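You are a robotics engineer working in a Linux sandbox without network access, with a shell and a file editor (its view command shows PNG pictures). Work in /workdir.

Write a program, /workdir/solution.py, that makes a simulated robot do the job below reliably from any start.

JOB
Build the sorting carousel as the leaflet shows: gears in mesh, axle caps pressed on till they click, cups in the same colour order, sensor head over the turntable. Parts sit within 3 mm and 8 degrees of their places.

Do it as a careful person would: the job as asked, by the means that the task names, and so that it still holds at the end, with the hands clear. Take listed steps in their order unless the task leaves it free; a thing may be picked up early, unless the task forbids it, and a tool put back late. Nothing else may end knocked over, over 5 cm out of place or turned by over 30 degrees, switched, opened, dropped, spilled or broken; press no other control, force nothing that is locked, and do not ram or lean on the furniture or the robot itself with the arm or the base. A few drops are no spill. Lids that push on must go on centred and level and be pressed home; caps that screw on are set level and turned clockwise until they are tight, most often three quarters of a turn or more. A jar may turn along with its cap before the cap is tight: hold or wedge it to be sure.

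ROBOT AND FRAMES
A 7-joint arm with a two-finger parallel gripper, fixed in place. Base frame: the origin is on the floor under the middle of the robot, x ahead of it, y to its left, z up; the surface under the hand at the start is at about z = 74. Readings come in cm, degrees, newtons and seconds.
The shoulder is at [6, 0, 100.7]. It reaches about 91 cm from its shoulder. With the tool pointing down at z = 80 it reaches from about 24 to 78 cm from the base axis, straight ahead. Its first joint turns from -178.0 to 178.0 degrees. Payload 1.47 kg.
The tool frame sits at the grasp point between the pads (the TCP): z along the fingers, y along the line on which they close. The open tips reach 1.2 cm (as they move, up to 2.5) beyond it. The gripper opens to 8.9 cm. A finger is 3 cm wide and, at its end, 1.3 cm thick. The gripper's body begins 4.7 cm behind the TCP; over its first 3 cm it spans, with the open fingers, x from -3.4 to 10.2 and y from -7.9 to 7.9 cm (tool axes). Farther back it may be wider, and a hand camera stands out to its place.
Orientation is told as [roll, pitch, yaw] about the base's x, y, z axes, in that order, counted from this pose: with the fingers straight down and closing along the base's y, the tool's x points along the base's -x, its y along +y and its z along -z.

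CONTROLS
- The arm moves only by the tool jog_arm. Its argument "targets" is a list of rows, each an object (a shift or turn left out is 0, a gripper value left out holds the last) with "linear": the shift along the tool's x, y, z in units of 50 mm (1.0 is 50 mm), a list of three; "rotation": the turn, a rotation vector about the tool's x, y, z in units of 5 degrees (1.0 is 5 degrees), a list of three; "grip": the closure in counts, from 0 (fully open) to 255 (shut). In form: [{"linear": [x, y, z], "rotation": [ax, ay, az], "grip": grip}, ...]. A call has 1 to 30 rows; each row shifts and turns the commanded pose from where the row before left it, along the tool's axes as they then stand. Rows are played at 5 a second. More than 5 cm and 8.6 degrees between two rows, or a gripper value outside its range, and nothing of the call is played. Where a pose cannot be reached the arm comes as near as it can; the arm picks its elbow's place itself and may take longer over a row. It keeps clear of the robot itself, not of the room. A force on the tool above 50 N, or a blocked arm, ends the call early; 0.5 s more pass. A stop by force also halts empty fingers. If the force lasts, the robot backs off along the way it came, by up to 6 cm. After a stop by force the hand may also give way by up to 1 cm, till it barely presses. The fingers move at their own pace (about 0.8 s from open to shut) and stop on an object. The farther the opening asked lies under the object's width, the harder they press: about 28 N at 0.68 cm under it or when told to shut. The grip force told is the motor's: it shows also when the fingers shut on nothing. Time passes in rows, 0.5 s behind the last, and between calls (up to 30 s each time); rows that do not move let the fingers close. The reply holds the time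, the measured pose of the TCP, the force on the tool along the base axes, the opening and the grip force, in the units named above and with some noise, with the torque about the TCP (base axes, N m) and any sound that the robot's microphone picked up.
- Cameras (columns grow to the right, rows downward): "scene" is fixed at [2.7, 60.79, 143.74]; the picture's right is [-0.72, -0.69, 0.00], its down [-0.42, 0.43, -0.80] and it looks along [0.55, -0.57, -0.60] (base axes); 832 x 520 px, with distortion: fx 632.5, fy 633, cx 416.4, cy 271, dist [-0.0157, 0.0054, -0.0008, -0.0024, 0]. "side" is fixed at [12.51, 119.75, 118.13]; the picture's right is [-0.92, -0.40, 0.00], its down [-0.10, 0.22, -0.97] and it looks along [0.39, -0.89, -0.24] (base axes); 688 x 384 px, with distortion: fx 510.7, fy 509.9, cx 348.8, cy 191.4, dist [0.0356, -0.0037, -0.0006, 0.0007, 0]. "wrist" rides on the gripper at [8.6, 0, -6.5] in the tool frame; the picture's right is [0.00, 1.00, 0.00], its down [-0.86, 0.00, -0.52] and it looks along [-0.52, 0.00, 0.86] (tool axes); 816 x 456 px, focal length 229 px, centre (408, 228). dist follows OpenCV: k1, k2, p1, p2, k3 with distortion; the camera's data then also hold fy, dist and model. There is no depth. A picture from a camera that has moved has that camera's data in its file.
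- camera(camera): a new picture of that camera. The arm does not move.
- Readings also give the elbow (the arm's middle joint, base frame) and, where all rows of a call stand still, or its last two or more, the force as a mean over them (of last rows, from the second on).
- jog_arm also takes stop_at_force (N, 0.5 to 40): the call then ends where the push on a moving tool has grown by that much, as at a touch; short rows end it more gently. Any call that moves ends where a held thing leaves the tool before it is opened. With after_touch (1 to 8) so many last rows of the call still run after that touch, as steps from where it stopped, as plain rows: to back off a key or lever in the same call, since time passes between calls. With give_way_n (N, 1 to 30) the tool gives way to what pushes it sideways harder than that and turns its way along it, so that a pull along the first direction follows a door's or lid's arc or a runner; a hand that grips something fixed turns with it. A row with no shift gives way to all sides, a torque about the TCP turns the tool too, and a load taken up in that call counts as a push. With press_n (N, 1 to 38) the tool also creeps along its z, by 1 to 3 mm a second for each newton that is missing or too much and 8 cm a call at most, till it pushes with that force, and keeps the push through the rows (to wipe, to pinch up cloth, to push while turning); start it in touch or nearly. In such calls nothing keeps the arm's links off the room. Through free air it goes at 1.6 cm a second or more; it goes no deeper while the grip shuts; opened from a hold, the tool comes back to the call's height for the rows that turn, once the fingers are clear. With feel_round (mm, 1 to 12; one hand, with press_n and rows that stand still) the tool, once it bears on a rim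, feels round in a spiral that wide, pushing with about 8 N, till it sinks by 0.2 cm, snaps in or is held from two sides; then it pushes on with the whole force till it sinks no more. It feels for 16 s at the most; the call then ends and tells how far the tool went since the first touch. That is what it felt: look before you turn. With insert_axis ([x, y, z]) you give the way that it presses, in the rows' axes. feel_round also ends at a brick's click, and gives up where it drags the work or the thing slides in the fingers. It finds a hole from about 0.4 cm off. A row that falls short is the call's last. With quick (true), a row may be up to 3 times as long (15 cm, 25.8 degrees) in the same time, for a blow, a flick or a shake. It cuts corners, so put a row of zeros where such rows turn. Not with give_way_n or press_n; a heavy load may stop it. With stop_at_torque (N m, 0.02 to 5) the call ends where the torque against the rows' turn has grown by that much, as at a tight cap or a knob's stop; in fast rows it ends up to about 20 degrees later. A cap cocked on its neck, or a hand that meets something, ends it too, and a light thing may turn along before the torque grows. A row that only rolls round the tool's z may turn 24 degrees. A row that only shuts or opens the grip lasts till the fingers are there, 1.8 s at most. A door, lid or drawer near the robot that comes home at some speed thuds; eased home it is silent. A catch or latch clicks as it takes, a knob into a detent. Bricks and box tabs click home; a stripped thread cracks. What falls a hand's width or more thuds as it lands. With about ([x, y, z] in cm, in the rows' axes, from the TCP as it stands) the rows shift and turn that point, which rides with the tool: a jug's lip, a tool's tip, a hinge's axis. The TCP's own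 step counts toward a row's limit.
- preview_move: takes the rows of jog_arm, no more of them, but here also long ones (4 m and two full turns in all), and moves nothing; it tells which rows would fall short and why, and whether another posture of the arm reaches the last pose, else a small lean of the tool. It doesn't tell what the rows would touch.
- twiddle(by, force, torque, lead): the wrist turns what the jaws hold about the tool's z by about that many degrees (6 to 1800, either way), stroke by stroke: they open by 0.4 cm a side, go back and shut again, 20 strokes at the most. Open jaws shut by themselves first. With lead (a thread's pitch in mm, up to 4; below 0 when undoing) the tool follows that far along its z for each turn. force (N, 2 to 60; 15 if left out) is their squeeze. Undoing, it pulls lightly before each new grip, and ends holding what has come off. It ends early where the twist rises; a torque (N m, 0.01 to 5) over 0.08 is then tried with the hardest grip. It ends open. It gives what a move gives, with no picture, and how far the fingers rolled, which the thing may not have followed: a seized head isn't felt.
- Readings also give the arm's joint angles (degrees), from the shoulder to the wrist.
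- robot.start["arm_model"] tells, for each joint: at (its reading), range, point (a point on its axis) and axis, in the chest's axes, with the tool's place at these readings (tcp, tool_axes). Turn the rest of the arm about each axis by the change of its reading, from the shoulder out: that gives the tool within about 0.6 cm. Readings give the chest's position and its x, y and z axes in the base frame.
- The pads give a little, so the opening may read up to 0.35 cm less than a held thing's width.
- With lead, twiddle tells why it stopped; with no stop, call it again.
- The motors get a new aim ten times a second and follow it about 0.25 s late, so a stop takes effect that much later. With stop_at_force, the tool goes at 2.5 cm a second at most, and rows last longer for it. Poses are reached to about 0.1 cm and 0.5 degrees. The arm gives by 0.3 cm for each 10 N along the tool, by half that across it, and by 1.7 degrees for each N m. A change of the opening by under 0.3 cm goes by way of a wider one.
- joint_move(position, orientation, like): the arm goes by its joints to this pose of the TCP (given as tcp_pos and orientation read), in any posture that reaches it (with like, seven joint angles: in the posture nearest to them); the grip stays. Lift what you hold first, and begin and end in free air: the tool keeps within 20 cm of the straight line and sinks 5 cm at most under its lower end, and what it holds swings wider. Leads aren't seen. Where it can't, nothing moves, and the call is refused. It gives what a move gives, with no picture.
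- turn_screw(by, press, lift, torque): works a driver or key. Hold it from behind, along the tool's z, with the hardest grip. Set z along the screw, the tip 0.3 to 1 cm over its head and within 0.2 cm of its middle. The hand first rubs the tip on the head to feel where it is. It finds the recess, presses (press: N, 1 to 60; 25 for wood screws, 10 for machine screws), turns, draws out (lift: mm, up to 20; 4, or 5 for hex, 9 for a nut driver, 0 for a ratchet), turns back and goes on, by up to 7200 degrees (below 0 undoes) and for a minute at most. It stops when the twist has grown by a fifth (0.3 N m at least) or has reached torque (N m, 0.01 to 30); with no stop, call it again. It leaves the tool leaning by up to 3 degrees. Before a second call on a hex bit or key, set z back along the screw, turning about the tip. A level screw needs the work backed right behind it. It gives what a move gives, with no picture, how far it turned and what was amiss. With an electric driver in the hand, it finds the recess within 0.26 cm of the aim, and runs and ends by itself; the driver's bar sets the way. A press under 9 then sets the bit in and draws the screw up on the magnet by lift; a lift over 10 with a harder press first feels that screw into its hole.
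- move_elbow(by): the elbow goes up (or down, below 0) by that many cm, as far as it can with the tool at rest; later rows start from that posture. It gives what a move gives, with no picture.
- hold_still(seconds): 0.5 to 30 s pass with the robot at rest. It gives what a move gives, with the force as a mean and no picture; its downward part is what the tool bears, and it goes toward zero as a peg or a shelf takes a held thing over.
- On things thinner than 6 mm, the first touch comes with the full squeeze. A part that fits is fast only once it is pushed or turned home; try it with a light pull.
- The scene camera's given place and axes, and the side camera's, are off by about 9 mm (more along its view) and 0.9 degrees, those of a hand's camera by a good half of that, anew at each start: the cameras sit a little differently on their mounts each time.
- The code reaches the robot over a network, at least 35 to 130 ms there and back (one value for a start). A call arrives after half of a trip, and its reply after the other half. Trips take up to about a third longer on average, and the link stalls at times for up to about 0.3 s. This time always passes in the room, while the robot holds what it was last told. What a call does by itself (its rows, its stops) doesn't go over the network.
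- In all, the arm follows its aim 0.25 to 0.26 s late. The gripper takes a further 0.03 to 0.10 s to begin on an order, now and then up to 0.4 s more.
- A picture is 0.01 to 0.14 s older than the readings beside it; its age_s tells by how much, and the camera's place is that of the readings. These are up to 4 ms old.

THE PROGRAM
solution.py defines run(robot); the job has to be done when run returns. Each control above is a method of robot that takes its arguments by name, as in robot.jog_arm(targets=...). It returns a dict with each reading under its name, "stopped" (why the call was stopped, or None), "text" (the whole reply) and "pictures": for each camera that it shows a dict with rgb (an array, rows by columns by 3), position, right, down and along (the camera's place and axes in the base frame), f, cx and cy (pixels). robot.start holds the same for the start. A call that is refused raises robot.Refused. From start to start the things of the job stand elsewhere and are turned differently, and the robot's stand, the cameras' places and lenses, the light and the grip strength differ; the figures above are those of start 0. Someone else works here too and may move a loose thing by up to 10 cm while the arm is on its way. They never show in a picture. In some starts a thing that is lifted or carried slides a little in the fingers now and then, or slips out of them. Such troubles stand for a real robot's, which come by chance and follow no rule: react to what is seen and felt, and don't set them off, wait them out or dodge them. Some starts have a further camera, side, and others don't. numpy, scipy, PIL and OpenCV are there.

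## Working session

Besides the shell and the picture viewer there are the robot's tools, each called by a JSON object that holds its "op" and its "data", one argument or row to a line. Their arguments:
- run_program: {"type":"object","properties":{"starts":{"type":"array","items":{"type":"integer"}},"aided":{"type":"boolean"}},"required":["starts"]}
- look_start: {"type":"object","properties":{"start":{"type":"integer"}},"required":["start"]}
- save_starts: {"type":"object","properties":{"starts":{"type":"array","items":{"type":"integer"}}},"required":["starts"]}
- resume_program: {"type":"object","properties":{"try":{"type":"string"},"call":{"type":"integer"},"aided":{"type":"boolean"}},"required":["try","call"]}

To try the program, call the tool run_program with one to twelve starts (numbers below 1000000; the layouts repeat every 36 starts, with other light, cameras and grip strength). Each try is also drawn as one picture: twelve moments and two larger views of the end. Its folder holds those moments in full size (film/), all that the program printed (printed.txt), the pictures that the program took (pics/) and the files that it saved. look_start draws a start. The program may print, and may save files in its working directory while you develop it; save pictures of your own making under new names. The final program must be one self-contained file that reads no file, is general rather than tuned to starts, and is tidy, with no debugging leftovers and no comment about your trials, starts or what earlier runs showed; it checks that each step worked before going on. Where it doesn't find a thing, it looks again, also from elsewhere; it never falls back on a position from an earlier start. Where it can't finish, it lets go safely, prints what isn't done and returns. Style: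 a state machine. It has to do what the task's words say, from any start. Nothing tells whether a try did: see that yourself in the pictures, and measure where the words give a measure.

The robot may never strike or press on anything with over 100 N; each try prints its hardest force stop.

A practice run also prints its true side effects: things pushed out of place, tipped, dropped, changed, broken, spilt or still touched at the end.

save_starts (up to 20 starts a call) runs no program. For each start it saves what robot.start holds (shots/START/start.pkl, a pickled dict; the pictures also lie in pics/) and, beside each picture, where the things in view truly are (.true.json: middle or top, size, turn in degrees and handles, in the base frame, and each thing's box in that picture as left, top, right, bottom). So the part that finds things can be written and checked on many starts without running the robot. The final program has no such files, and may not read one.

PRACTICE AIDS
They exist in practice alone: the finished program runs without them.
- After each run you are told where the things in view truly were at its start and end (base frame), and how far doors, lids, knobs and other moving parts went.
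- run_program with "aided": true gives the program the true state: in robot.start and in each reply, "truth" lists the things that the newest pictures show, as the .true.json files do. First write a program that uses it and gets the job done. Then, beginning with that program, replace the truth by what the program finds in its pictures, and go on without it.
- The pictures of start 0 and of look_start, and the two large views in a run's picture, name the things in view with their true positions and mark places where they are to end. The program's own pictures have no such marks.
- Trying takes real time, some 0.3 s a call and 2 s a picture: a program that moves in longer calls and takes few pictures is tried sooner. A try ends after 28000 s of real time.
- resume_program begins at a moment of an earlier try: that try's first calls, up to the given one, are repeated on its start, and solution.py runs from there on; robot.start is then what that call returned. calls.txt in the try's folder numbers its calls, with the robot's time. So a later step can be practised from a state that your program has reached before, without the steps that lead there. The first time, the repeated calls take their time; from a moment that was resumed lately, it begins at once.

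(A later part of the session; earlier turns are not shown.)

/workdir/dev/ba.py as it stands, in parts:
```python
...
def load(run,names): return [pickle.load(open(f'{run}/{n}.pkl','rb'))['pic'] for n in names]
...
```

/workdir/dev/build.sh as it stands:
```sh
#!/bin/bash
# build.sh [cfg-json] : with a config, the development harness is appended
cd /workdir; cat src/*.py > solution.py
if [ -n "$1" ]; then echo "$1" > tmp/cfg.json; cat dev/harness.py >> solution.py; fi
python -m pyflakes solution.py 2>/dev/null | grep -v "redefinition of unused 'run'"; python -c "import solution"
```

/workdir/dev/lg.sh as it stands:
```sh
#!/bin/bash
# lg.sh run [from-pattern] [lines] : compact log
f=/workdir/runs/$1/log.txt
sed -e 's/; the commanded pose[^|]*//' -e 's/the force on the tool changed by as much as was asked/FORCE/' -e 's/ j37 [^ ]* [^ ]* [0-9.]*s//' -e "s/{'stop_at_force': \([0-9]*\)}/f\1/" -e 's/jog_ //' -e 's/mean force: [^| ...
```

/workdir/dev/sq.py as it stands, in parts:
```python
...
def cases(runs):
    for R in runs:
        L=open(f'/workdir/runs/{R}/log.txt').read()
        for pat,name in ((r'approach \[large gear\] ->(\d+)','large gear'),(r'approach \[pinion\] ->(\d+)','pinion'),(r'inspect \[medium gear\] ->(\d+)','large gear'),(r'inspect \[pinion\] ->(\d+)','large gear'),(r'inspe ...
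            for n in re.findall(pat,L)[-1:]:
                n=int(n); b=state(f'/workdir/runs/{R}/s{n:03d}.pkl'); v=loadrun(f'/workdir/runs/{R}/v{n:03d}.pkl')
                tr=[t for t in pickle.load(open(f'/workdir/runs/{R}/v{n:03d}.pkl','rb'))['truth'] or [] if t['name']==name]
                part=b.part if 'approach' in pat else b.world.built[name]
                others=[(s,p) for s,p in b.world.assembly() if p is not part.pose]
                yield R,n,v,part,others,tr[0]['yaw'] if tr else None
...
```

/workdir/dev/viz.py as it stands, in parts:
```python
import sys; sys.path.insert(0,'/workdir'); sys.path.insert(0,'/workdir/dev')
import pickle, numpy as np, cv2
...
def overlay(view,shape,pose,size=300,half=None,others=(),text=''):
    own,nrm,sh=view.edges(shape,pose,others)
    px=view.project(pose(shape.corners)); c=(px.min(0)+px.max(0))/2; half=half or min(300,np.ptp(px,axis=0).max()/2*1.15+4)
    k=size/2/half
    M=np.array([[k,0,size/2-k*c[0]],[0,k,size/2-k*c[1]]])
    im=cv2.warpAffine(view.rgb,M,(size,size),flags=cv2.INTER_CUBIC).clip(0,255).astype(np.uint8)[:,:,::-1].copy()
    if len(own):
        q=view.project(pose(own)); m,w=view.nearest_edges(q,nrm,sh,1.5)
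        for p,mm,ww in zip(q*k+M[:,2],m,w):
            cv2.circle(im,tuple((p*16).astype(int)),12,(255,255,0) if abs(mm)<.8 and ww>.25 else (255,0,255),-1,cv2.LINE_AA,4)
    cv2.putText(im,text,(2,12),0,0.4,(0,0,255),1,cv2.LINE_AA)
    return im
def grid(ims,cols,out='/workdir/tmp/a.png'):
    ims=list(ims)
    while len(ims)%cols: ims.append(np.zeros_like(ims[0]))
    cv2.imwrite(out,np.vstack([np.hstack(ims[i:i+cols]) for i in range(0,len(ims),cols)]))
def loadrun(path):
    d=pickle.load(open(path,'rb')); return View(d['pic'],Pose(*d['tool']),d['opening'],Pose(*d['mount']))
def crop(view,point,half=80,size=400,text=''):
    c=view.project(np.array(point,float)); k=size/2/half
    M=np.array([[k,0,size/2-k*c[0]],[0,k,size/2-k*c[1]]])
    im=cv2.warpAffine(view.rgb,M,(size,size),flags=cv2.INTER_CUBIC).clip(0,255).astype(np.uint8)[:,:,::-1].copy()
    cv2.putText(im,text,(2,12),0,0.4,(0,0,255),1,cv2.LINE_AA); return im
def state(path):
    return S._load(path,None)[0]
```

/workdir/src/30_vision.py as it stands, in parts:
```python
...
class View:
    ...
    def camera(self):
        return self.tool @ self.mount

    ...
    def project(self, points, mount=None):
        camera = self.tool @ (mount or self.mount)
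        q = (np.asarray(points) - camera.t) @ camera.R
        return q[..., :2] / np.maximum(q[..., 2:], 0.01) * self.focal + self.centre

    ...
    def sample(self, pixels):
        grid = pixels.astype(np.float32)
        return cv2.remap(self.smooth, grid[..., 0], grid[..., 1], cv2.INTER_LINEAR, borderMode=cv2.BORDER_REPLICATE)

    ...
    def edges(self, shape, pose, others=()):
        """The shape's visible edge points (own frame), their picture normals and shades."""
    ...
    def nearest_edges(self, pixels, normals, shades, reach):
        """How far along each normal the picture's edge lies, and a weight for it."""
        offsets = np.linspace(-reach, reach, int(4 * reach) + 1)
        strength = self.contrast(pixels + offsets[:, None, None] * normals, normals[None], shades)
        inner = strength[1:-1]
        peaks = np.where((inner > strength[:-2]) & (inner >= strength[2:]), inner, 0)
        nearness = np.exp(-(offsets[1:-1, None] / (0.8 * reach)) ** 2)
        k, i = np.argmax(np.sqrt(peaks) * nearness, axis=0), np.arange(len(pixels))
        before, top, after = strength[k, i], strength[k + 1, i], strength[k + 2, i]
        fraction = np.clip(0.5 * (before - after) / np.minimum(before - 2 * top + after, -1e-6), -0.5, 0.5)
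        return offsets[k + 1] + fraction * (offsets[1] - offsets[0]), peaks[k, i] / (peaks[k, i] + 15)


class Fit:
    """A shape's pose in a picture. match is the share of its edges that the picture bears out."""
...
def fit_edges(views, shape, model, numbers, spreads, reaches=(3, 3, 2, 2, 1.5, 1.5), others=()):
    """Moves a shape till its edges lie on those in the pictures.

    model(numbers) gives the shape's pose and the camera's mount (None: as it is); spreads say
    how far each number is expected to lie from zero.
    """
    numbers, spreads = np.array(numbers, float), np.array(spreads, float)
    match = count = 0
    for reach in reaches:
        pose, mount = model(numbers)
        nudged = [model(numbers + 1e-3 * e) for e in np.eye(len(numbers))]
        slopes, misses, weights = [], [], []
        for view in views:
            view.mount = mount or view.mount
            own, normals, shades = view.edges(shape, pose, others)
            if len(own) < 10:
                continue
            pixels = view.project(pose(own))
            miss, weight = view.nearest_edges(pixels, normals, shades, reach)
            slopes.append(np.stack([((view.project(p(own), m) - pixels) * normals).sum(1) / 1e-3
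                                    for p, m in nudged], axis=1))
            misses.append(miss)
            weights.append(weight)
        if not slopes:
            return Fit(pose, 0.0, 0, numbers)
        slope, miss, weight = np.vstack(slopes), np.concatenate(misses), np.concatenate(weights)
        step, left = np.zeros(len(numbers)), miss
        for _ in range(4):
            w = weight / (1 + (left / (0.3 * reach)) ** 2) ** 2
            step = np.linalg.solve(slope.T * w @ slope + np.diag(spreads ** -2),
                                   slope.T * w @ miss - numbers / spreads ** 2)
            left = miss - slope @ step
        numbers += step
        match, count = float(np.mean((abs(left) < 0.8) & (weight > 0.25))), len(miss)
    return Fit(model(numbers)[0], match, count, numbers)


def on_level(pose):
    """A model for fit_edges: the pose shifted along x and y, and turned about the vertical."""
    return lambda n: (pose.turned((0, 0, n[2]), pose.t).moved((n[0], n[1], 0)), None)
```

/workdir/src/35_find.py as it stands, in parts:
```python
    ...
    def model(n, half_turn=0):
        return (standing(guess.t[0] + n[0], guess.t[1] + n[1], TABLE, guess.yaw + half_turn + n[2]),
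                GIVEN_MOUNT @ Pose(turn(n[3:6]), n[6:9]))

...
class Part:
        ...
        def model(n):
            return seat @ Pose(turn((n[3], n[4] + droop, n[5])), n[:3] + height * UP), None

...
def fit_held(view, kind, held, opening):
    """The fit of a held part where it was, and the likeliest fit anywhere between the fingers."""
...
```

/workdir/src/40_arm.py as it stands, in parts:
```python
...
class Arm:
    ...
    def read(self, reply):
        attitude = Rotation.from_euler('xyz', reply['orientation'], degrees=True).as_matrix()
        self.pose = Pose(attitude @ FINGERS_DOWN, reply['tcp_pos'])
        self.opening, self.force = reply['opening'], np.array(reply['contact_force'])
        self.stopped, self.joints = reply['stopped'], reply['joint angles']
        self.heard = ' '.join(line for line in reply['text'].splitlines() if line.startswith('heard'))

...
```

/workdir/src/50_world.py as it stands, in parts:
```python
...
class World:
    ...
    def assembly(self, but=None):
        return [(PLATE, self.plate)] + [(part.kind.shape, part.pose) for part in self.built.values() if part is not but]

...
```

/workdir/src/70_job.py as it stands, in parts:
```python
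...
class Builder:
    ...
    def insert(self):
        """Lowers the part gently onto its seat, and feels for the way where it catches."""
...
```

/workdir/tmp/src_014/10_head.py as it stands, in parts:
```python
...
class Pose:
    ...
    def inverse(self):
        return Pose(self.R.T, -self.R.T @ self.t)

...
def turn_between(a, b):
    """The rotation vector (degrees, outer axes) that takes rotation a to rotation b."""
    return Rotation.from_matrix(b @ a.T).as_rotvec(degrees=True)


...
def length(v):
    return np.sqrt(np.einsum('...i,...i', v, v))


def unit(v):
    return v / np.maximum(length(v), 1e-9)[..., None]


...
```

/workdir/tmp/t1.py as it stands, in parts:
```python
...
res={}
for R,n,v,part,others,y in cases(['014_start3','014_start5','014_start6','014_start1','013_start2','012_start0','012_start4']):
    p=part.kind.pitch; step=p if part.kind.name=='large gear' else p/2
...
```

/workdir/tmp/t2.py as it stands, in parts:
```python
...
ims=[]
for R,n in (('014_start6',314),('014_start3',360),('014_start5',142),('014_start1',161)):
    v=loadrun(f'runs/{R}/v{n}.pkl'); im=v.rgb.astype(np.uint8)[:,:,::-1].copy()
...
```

```bash
cd /workdir; dev/lg.sh 015_start7 "approach \[green cup" 12 250; dev/lg.sh 015_start18 "approach \[pinion" 14 250; dev/lg.sh 015_start1 "carry \[yellow cup" 6 400; python - <<'E'
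import sys; sys.path.insert(0,'dev')
from viz import *
import glob
for R,a,b in (('015_start7',268,292),('015_start18',124,156)):
  for f in sorted(glob.glob(f'runs/{R}/v*.pkl')):
    n=int(f[-7:-4])
    if a<n<b: print(n,[(t['centre'],t['tilt'],t['yaw']) for t in pickle.load(open(f,'rb'))['truth'] if t['name'] in (('green sorting cup',) if a>200 else ('pinion',))])
ims=[crop(loadrun(f'runs/015_start18/v{n}.pkl'),(80,-41,75.5),60,400,text=str(n)) for n in (137,149,154) if glob.glob(f'runs/015_start18/v{n}.pkl')]
grid(ims,3)
E
ls runs/015_start18/v1[3-6]*
```

```text
approach [green cup] ->273 cpu 4.0 [53.46 -6.63 75.19] yaw -0.0 sure 0.76 cost 0.91 lean 0 twist -8
#274 3 t 587.6 [53.43, -6.62, 81.3] err [-0.03 0.01 0.01] F [0.9, 0.2, -0.8] o 5.33 
#275 10 f8 t 590.2 [53.45, -6.59, 77.47] err [-0.01 0.04 0.08] F [-0.6, -0.1, -0.9] o 5.33 
#276 1 t 591.8 [53.43, -6.62, 77.47] err [-0.03 -0.01 0.02] F [-0.3, -0.1, 0.3] o 3.89 
#277 15 t 595.3 [61.29, -5.34, 88.82] err [-1.81 -0.31 0.07] F [0.2, 0.2, 0.6] o 0.02 heard: thud | stopped in row 14: the held thing left the tool
carry [green cup] ->277 cpu 0.3 cost 0.41 drop 0 twist -52 still 0.58 n=188 [-0. -0.01 0.05 -0.36 0. ] slid 0.65 [ 0.01 -0.03 -0.01 0.08]
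TROUBLE the arm did not get there (stopped in row 14: the held thing left the tool
#278 1 t 596.6 [61.32, -5.32, 88.87] err [0.03 0.02 0.07] F [0.8, -0.3, -0.5] o 4.69 
#279 3 t 597.8 [61.32, -5.32, 88.87] err [0.03 0.02 0.07] F [0.5, 0.4, 0.1] o 4.69 
#280 1 t 599.0 [61.32, -5.32, 88.87] err [0.03 0.02 0.07] F [-0.7, 0.3, -0.4] o 8.85 
recover [green cup] ->280 cpu 0.0 
#281 14 t 602.4 [57.63, -2.1, 87.86] err [ 0.11 -0.03 0.08] F [0.3, -0.7, -0.1] o 8.85 
search [green cup] ->282 cpu 0.5 
approach [pinion] ->128 cpu 5.6 [ 67.94 -44.4 75.9 ] yaw 73.3 sure 0.83 cost 1.28 lean 17 twist -4
#129 3 t 315.0 [66.85, -43.77, 82.0] err [ 0.02 -0.05 -0.02] F [-0.1, 0.6, 0.5] o 3.88 
#130 10 f8 t 317.6 [67.82, -44.43, 78.13] err [-0.02 -0.09 0.01] F [-0.2, -0.3, 0.2] o 3.88 
#131 1 t 318.8 [67.82, -44.43, 78.14] err [-0.01 -0.04 0.02] F [0.2, 0.7, 0.8] o 2.41 
#132 22 t 322.5 [66.63, -31.21, 88.8] err [ 1.38 -11.6 0.06] F [1.6, 1.7, 0.5] o 0.0 heard: thud | stopped in row 15: the held thing left the tool
carry [pinion] ->132 cpu 0.2 cost 0.00 drop 0 twist 89 still 0.92 n=299 [ 0.01 -0.02 0.03 0.16 0.18] slid 0.92 [-0. 0. -0. 0.1]
TROUBLE the arm did not get there (stopped in row 15: the held thing left the tool
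#133 1 t 323.6 [66.59, -31.51, 88.84] err [-0.02 -0.27 0.06] F [-0.6, -0.1, -0.1] o 3.19 
#134 3 t 324.8 [66.59, -31.51, 88.85] err [-0.02 -0.27 0.07] F [0.1, -1.1, 0.4] o 3.19 
#135 1 t 326.4 [66.58, -31.51, 88.84] err [-0.03 -0.27 0.06] F [0.5, 1.0, 1.1] o 8.84 
recover [pinion] ->135 cpu 0.0 
#136 7 t 328.4 [64.21, -27.38, 87.1] err [-0.06 -0.3 0. ] F [0.9, 0.3, -0.5] o 8.84 
#138 9 t 333.6 [61.22, -39.74, 92.93] err [-0.05 -0.12 -0.07] F [-0.2, -0.6, -0.3] o 8.84 
#140 12 t 341.1 [38.16, -14.97, 89.08] err [0.02 0.05 0.08] F [0.2, 0.2, 0.0] o 8.84 
#142 12 t 344.8 [40.07, 12.99, 88.92] err [ 0.01 0. -0.08] F [-0.7, -0.5, 0.1] o 8.84 
carry [yellow cup] ->358 cpu 1.7 cost 0.72 drop 0 twist 37 still 0.75 n=181 [ 0.03 -0.01 0.01 -0.46 -0. ] slid 0.76 [-0.03 0. -0. -0.73]
#359 6 t 784.5 [69.09, -9.9, 84.11] err [ 0.04 0.02 -0.06] F [-0.3, 0.7, -0.3] o 3.94 
#360 6 f7 t 786.4 [69.12, -9.91, 83.34] err [0.07 0.01 0.42] F [-0.5, 0.3, 0.1] o 3.94 stopped in row 6: FORCE
#361 3 {'press_n': 12, 'feel_round': 4} t 801.2 [68.24, -10.43, 83.03] err [-0.89 -0.52 -0.31] F [1.9, -2.4, 6.3] o 3.95 mean force: [-1.09, 0.4, 7.5] | the tool went since the first touch: [-0.86, -0.52, -0.13]
insert [yellow cup] ->361 cpu 0.0 gap -0.09
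TROUBLE the part does not go home
recover [yellow cup] ->361 cpu 0.0 
269 [([53.4, -6.6, 75.2], 0, -73.0)]
271 [([53.4, -6.6, 75.2], 0, -73.0)]
273 [([53.4, -6.6, 75.2], 0, -73.0)]
282 [([50.4, -6.7, 75.2], 0, -65.0)]
284 [([50.4, -6.7, 75.2], 0, -65.0)]
286 [([50.4, -6.7, 75.2], 0, -65.0)]
291 [([63.0, -5.1, 86.4], 0, -3.0)]
126 [([68.0, -44.4, 75.9], 0, 73.0)]
128 [([68.0, -44.4, 75.9], 0, 73.0)]
137 [([80.0, -41.0, 75.5], 111, 87.0)]
139 [([80.0, -41.0, 75.5], 111, 87.0)]
141 [([80.0, -41.0, 75.5], 111, 87.0)]
143 [([80.0, -41.0, 75.5], 111, 87.0)]
145 [([80.0, -41.0, 75.5], 111, 87.0)]
147 [([80.0, -41.0, 75.5], 111, 87.0)]
149 [([80.0, -41.0, 75.5], 111, 87.0)]
151 [([80.0, -41.0, 75.5], 111, 87.0)]
153 [([80.0, -41.0, 75.5], 111, 87.0)]
runs/015_start18/v137.pkl
runs/015_start18/v139.pkl
runs/015_start18/v141.pkl
runs/015_start18/v143.pkl
runs/015_start18/v145.pkl
runs/015_start18/v147.pkl
runs/015_start18/v149.pkl
runs/015_start18/v151.pkl
runs/015_start18/v153.pkl
runs/015_start18/v157.pkl
runs/015_start18/v159.pkl
runs/015_start18/v161.pkl
runs/015_start18/v163.pkl
runs/015_start18/v165.pkl
runs/015_start18/v167.pkl
runs/015_start18/v169.pkl
```

View /workdir/runs/015_start18/film.png

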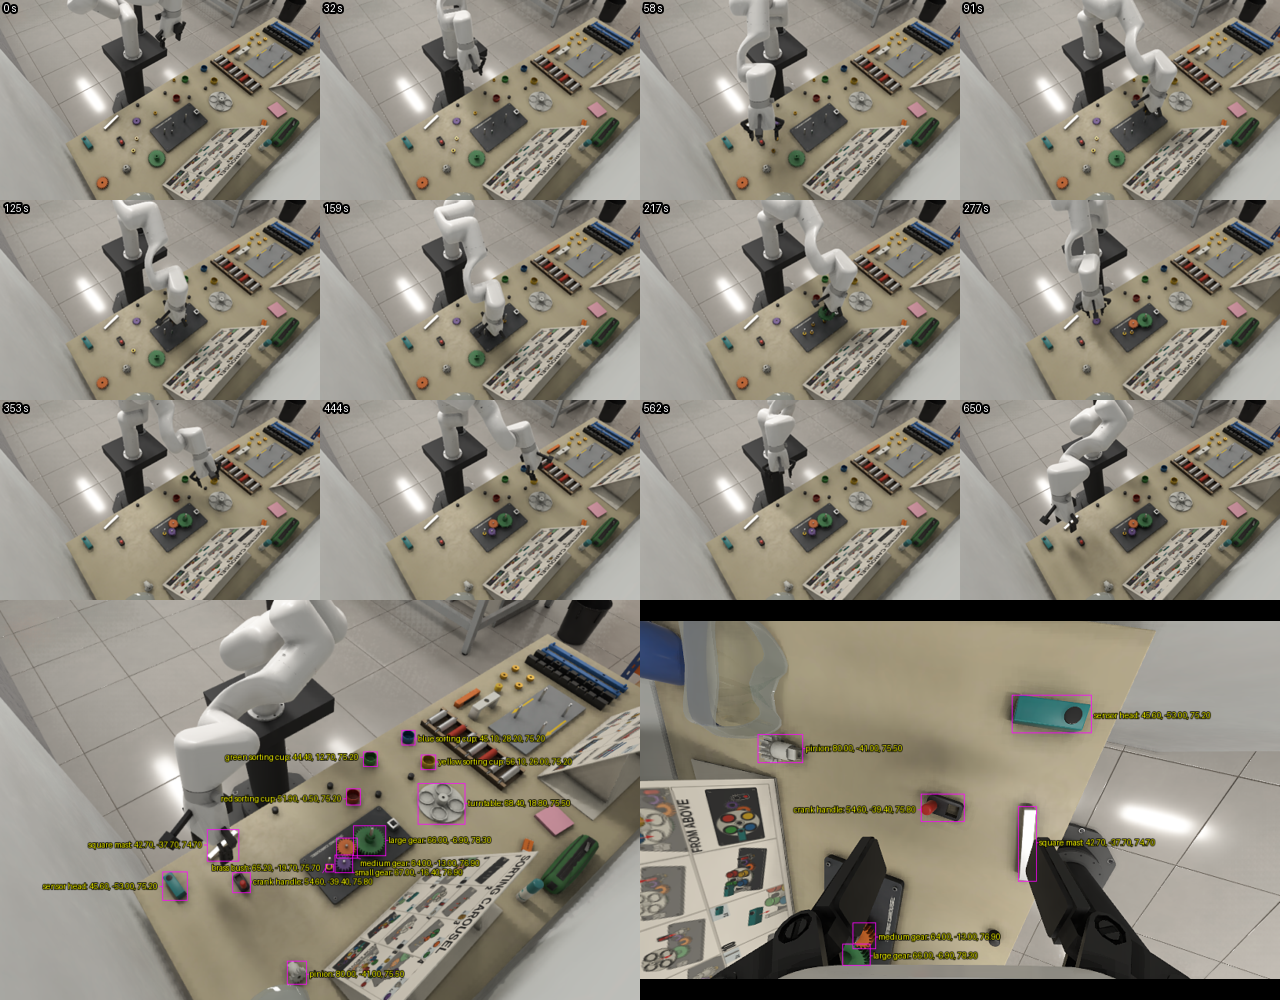

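```bash
cd /workdir; for r in 015_start1 015_start7; do grep -B1 -A1 -h feel_round runs/$r/log.txt | sed -e 's/; the commanded pose[^|]*//; s/the force on the tool changed by as much as was asked/FORCE/; s/ j37 [^ ]* [^ ]* [0-9.]*s//; s/mean force: [^|]*|//; s/  */ /g; s/the tool went since the first touch/went/' -e "s/{'stop_at_force': 7}//; s/{'press_n': 12, 'feel_round': 4}/FEEL/; s/ t [0-9.]* / /; s/ o [0-9.]* / /" | grep -v '^--' | cut -c1-170; done
```

```text
 #39 jog_ 28  [65.77, -7.06, 85.83] err [0.06 0.01 6.85] F [-0.8, 0.8, 0.4] stopped in row 6: FORCE
 #40 jog_ 3 FEEL [65.67, -7.05, 78.49] err [-0.11 0.02 -7.33] F [0.9, -0.1, 0.2] went: [-0.09, 0.03, -0.04] | stopped in row 3: it sank and bears again, or is held from t
insert [bush for the large gear] ->40 cpu 0.1 gap 0.62
 #91 jog_ 24  [65.25, -19.71, 83.83] err [ 0. -0.07 5.86] F [-0.4, -0.6, 0.6] stopped in row 6: FORCE
 #92 jog_ 3 FEEL [65.21, -19.65, 77.66] err [-0.05 0.05 -6.15] F [-1.6, -0.4, -0.1] went: [-0.06, 0.05, -0.1] | stopped in row 3: it sank and bears again, or is held from
insert [bush for the pinion] ->92 cpu 0.0 gap -0.11
 #142 jog_ 10  [67.04, -16.06, 81.12] err [ 0.07 -0.03 1.57] F [-1.7, 1.2, 1.7] stopped in row 6: FORCE
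 #143 jog_ 3 FEEL [66.94, -15.98, 79.35] err [-0.13 0.11 -1.72] F [0.0, 0.6, 0.8] went: [-0.13, 0.07, -1.78] | stopped in row 3: it sank and bears again, or is held from 
insert [small gear] ->143 cpu 0.0 gap 0.00
 #166 jog_ 21  [65.18, -19.83, 83.69] err [0.03 0.05 3.46] F [2.7, 1.7, 0.0] stopped in row 11: FORCE
 #167 jog_ 3 FEEL [65.25, -19.72, 80.29] err [ 0.11 0.14 -3.4 ] F [0.3, 0.4, 1.0] went: [0.07, 0.1, -3.4] | stopped in row 3: it sank and bears again, or is held from two
insert [pinion] ->167 cpu 0.0 gap -0.15
 #246 jog_ 11  [64.06, -19.31, 82.62] err [ 0.04 -0.04 0.95] F [-1.1, 0.3, 0.3] stopped in row 10: FORCE
 #247 jog_ 3 FEEL [64.02, -19.26, 81.85] err [-0.06 0.06 -0.76] F [-0.6, 0.8, 0.6] went: [-0.01, 0.06, -0.75] | stopped in row 3: it sank and bears again, or is held from
insert [crank] ->247 cpu 0.0 gap -0.02
 #307 jog_ 6  [69.09, -3.78, 83.45] err [ 0.06 -0.05 0.44] F [-1.7, -2.2, 2.0] stopped in row 6: FORCE
 #308 jog_ 3 FEEL [69.0, -3.83, 83.14] err [-0.12 -0.08 -0.25] F [-0.4, 0.2, 0.9] went: [-0.12, 0.0, -0.34] | stopped in row 3: it sank and bears again, or is held from t
insert [red cup] ->308 cpu 0.1 gap -0.07
 #360 jog_ 6  [69.12, -9.91, 83.34] err [0.07 0.01 0.42] F [-0.5, 0.3, 0.1] stopped in row 6: FORCE
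 #361 jog_ 3 FEEL [68.24, -10.43, 83.03] err [-0.89 -0.52 -0.31] F [1.9, -2.4, 6.3] went: [-0.86, -0.52, -0.13]
insert [yellow cup] ->361 cpu 0.0 gap -0.09
 #387 jog_ 6  [68.08, -10.53, 83.39] err [0.03 0.07 0.5 ] F [-1.3, 0.8, 0.5] stopped in row 6: FORCE
 #388 jog_ 3 FEEL [67.56, -10.57, 83.0] err [-0.54 -0.03 -0.37] F [0.5, -12.7, 7.4] went: [-0.58, -0.06, -0.35]
insert [yellow cup] ->388 cpu 0.1 gap -0.09
 #47 jog_ 14  [64.01, -8.01, 80.74] err [ 0.04 -0.03 2.88] F [0.6, 0.0, 0.1] stopped in row 6: FORCE
 #48 jog_ 3 FEEL [63.92, -8.05, 77.57] err [-0.08 -0.04 -3.17] F [-1.4, 0.0, -0.4] went: [-0.08, -0.06, -0.09] | stopped in row 3: it sank and bears again, or is held fro
insert [bush for the medium gear] ->48 cpu 0.0 gap -0.09
 #192 jog_ 18  [65.95, -1.9, 84.33] err [-0. 0.07 0.98] F [-1.0, -0.9, -0.1] stopped in row 17: FORCE
 #193 jog_ 3 FEEL [65.95, -1.88, 83.58] err [-0.02 0.01 -0.75] F [0.3, 0.2, 0.6] went: [-0.01, 0.01, -0.74] | stopped in row 3: it sank and bears again, or is held from t
insert [turntable] ->193 cpu 0.0 gap 0.03
 #348 jog_ 11  [66.05, 9.15, 83.48] err [-0.03 0.01 1.99] F [-0.4, -0.2, -0.1] stopped in row 6: FORCE
 #349 jog_ 3 FEEL [65.7, 9.02, 81.64] err [-0.36 -0.14 -1.84] F [11.1, -1.7, 4.7] went: [-0.34, -0.16, -0.07]
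insert [mast] ->349 cpu 0.0 gap -0.03
```

```bash
cd /workdir; cat > tmp/t5.py <<'E'
import sys,re,time; sys.path.insert(0,'/workdir/dev')
from viz import *
for R in ('015_start6','013_start2','015_start1','015_start7','014_start3','012_start0'):
    out={}
    for l in open(f'runs/{R}/log.txt'):
        m=re.match(r'approach \[(.*)\] ->(\d+)',l)
        if not m: continue
        b=state(f'runs/{R}/s{int(m[2]):03d}.pkl')
        try: v=loadrun(f'runs/{R}/v{int(m[2]):03d}.pkl')
        except: continue
        p=b.part
        if not p: continue
        own,n,sh=v.edges(p.kind.shape,p.pose,b.world.assembly()); px=v.project(p.pose(own)); miss,w=v.nearest_edges(px,n,sh,2.5)
        q=px+miss[:,None]*n; pol=np.sign((v.sample((q-1.5*n)[None])-v.sample((q+1.5*n)[None]))[0].sum(-1))
        ok=w>.3; A=np.c_[n,np.ones(len(n))][ok]; B=np.c_[n,pol][ok]
        out.setdefault(p.kind.name.split()[-1] if 'cup' in p.kind.name else p.kind.name,[]).append((np.linalg.lstsq(A,miss[ok],rcond=None)[0][2],pol[ok].mean()))
    print(R,' '.join(f'{k[:6]}:{np.mean(x,0)[0]:+.2f}({np.mean(x,0)[1]:+.1f})' for k,x in out.items()))
E
python tmp/t5.py
```

```text
015_start6 bush:-0.27(-0.7) large :+0.24(+0.2) medium:+0.20(+0.6) small :+0.11(+0.3) pinion:+0.10(+0.4) cap:-0.24(-1.0) turnta:+0.22(+0.2) crank:-0.49(-0.9) cup:-0.22(-0.9) mast:+0.58(+0.9) sensor:-0.26(-0.6)
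013_start2 bush:-0.15(-0.7) large :+0.04(+0.1) medium:+0.11(+0.7) small :+0.06(+0.3) pinion:-0.17(+0.6) cap:-0.34(-1.0) turnta:+0.03(+0.3) crank:-0.19(-0.1)
015_start1 bush:-0.14(-0.7) large :+0.18(+0.4) medium:+0.11(+0.7) small :+0.18(+0.6) pinion:+0.13(+0.4) cap:-0.17(-1.0) turnta:+0.20(+0.3) crank:-0.46(-0.9) cup:-0.03(-0.7) mast:+0.24(+1.0) sensor:-0.29(-0.7)
015_start7 bush:-0.02(-0.6) large :+0.12(+0.3) medium:+0.10(+0.8) small :+0.03(+0.4) pinion:+0.01(+0.4) cap:-0.11(-1.0) turnta:+0.06(+0.2) crank:-0.34(-0.8) cup:+0.06(-0.8) mast:+0.10(+1.0) sensor:-0.06(-0.7)
014_start3 bush:-0.06(-0.6) large :+0.12(+0.2) medium:+0.02(+0.7) small :-0.01(+0.3) pinion:+0.07(+0.3) cap:-0.11(-1.0) turnta:+0.01(+0.2) crank:-0.28(-0.7) cup:+0.00(-0.8) mast:+0.04(+1.0) sensor:-0.06(-1.0)
012_start0 bush:+0.03(-0.6) large :+0.01(+0.2) medium:-0.06(+0.8) small :-0.06(+0.3) pinion:-0.08(+0.7) cap:-0.04(-1.0) turnta:-0.05(+0.3) crank:-0.27(-0.9) cup:-0.04(-0.9) mast:+0.27(+1.0) sensor:-0.18(-0.5)
```

```bash
cd /workdir; cp -r src tmp/src_015; cat > dev/ed.py <<'E'
def sub(f,a,b):
    f='/workdir/'+(f if '/' in f else 'src/'+f); s=open(f).read(); assert s.count(a)==1,(f,a,s.count(a)); open(f,'w').write(s.replace(a,b))
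def between(f,a,z,b):
    f='/workdir/'+(f if '/' in f else 'src/'+f); s=open(f).read(); assert s.count(a)==1,(f,a,s.count(a)); i=s.index(a); j=s.index(z,i) if z else len(s); open(f,'w').write(s[:i]+b+s[j:])
E
python - <<'E'
import sys; sys.path.insert(0,'dev')
from ed import *
# --- bloom
sub('30_vision.py','''        """How far along each normal the picture's edge lies, and a weight for it."""''','''        """How far along each normal the picture's edge lies, a weight for it, and whether it darkens there."""''')
sub('30_vision.py',"""        return offsets[k + 1] + fraction * (offsets[1] - offsets[0]), peaks[k, i] / (peaks[k, i] + 15)
""","""        miss = offsets[k + 1] + fraction * (offsets[1] - offsets[0])
        inside, outside = self.sample(pixels + (miss + [[-1], [1]])[..., None] * normals).mean(-1)
        return miss, peaks[k, i] / (peaks[k, i] + 15), np.tanh((inside - outside) / 10)
""")
between('30_vision.py',"    model(numbers) gives the shape's pose","def on_level",'''    model(numbers) gives the shape's pose and the camera's mount (None: as it is); spreads say
    how far each number is expected to lie from zero. One more unknown is the blur's bloom, by
    which every edge appears shifted toward its darker side.
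    """
    numbers, stiffness = np.array(numbers, float), np.array([*spreads, 0.25]) ** -2
    match = count = 0
    for reach in reaches:
        pose, mount = model(numbers)
        nudged = [model(numbers + 1e-3 * e) for e in np.eye(len(numbers))]
        rows = []
        for view in views:
            view.mount = mount or view.mount
            own, normals, shades = view.edges(shape, pose, others)
            if len(own) >= 10:
                pixels = view.project(pose(own))
                miss, weight, darkening = view.nearest_edges(pixels, normals, shades, reach)
                slopes = [((view.project(p(own), m) - pixels) * normals).sum(1) / 1e-3 for p, m in nudged]
                rows.append(np.column_stack([miss, weight, *slopes, darkening]))
        if not rows:
            return Fit(pose, 0.0, 0, numbers)
        rows = np.vstack(rows)
        miss, weight, slope, left = rows[:, 0], rows[:, 1], rows[:, 2:], rows[:, 0]
        for _ in range(4):
            w = weight / (1 + (left / (0.3 * reach)) ** 2) ** 2
            step = np.linalg.solve(slope.T * w @ slope + np.diag(stiffness),
                                   slope.T * w @ miss - stiffness * [*numbers, 0])
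            left = miss - slope @ step
        numbers += step[:-1]
        match, count = float(np.mean((abs(left) < 0.8) & (weight > 0.25))), len(miss)
    return Fit(model(numbers)[0], match, count, numbers)


''')
sub('dev/viz.py',"m,w=view.nearest_edges(q,nrm,sh,1.5)","m,w,_=view.nearest_edges(q,nrm,sh,1.5)")
E
cat > dev/inhand.py <<'E'
import sys,re; sys.path.insert(0,'/workdir/dev')
from viz import *
for R in sys.argv[1:]:
    L=open(f'/workdir/runs/{R}/log.txt').read(); out=[]
    for name,p,c in re.findall(r'pick \[([^\]]*)\] ->(\d+)[^\n]*\n(?:    #[^\n]*\n)+carry \[\1\] ->(\d+)',L):
        try: v=loadrun(f'/workdir/runs/{R}/v{int(c):03d}.pkl'); o=pickle.load(open(f'/workdir/runs/{R}/v{int(c):03d}.pkl','rb'))['opening']
        except FileNotFoundError: continue
        b=state(f'/workdir/runs/{R}/s{int(p):03d}.pkl'); k=b.step.kind
        still,slid=fit_held(v,k,b.grasp.tool.inverse(),o); before,now=v.tool@b.grasp.tool.inverse(),slid.pose
        shift=now(k.shape.middle)-before(k.shape.middle); across=length(np.cross(shift,unit(now.t-v.camera.t))); swing=length(turn_between(before.R,now.R))
        if slid.match-still.match>.08 or still.match<.5: out.append(f'{k.name}#{c} {still.match:.2f}/{slid.match:.2f} a{across:.2f} l{length(shift):.2f} s{swing:.0f}')
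    print(R,'; '.join(out),flush=True)
E
dev/build.sh '{}'; (python dev/inhand.py 014_start6 015_start1 015_start18 > tmp/p1.txt 2>&1 &  python dev/inhand.py 015_start6 015_start7 014_start5 > tmp/p2.txt 2>&1; wait); cat tmp/p1.txt tmp/p2.txt
```

```text
014_start6 cap#164 0.35/0.36 a0.04 l0.05 s0; crank#198 0.47/0.59 a0.08 l0.18 s1; red cup#251 0.57/0.75 a0.01 l0.27 s1; green cup#267 0.64/0.73 a0.00 l0.33 s1; mast#314 0.62/0.81 a0.46 l0.75 s9
015_start1 bush#33 0.61/0.75 a0.02 l0.24 s1; bush#51 0.51/0.74 a0.02 l0.25 s1; bush#70 0.51/0.72 a0.05 l0.26 s1; bush#85 0.60/0.68 a0.07 l0.19 s1; pinion#160 0.69/0.82 a0.04 l0.14 s2; green cup#321 0.64/0.77 a0.01 l0.20 s0; blue cup#339 0.62/0.71 a0.09 l0.23 s1
015_start18 
015_start6 pinion#133 0.80/0.88 a0.02 l0.06 s2; red cup#245 0.46/0.70 a0.01 l0.06 s2; blue cup#279 0.49/0.66 a0.01 l0.05 s2; yellow cup#296 0.53/0.73 a0.13 l0.15 s1; mast#311 0.38/0.83 a0.37 l0.38 s9
015_start7 bush#30 0.61/0.78 a0.03 l0.18 s1; bush#59 0.73/0.81 a0.05 l0.21 s1; bush#73 0.55/0.77 a0.04 l0.21 s1; turntable#189 0.35/0.35 a0.02 l0.03 s0; red cup#261 0.57/0.69 a0.02 l0.11 s1; green cup#291 0.46/0.62 a0.02 l0.24 s0
014_start5 bush#62 0.74/0.85 a0.03 l0.15 s1; red cup#275 0.65/0.74 a0.04 l0.10 s1; green cup#293 0.59/0.71 a0.08 l0.15 s1; blue cup#308 0.63/0.75 a0.06 l0.12 s1; yellow cup#324 0.59/0.74 a0.04 l0.12 s1; mast#341 0.71/0.85 a0.17 l0.25 s0
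```

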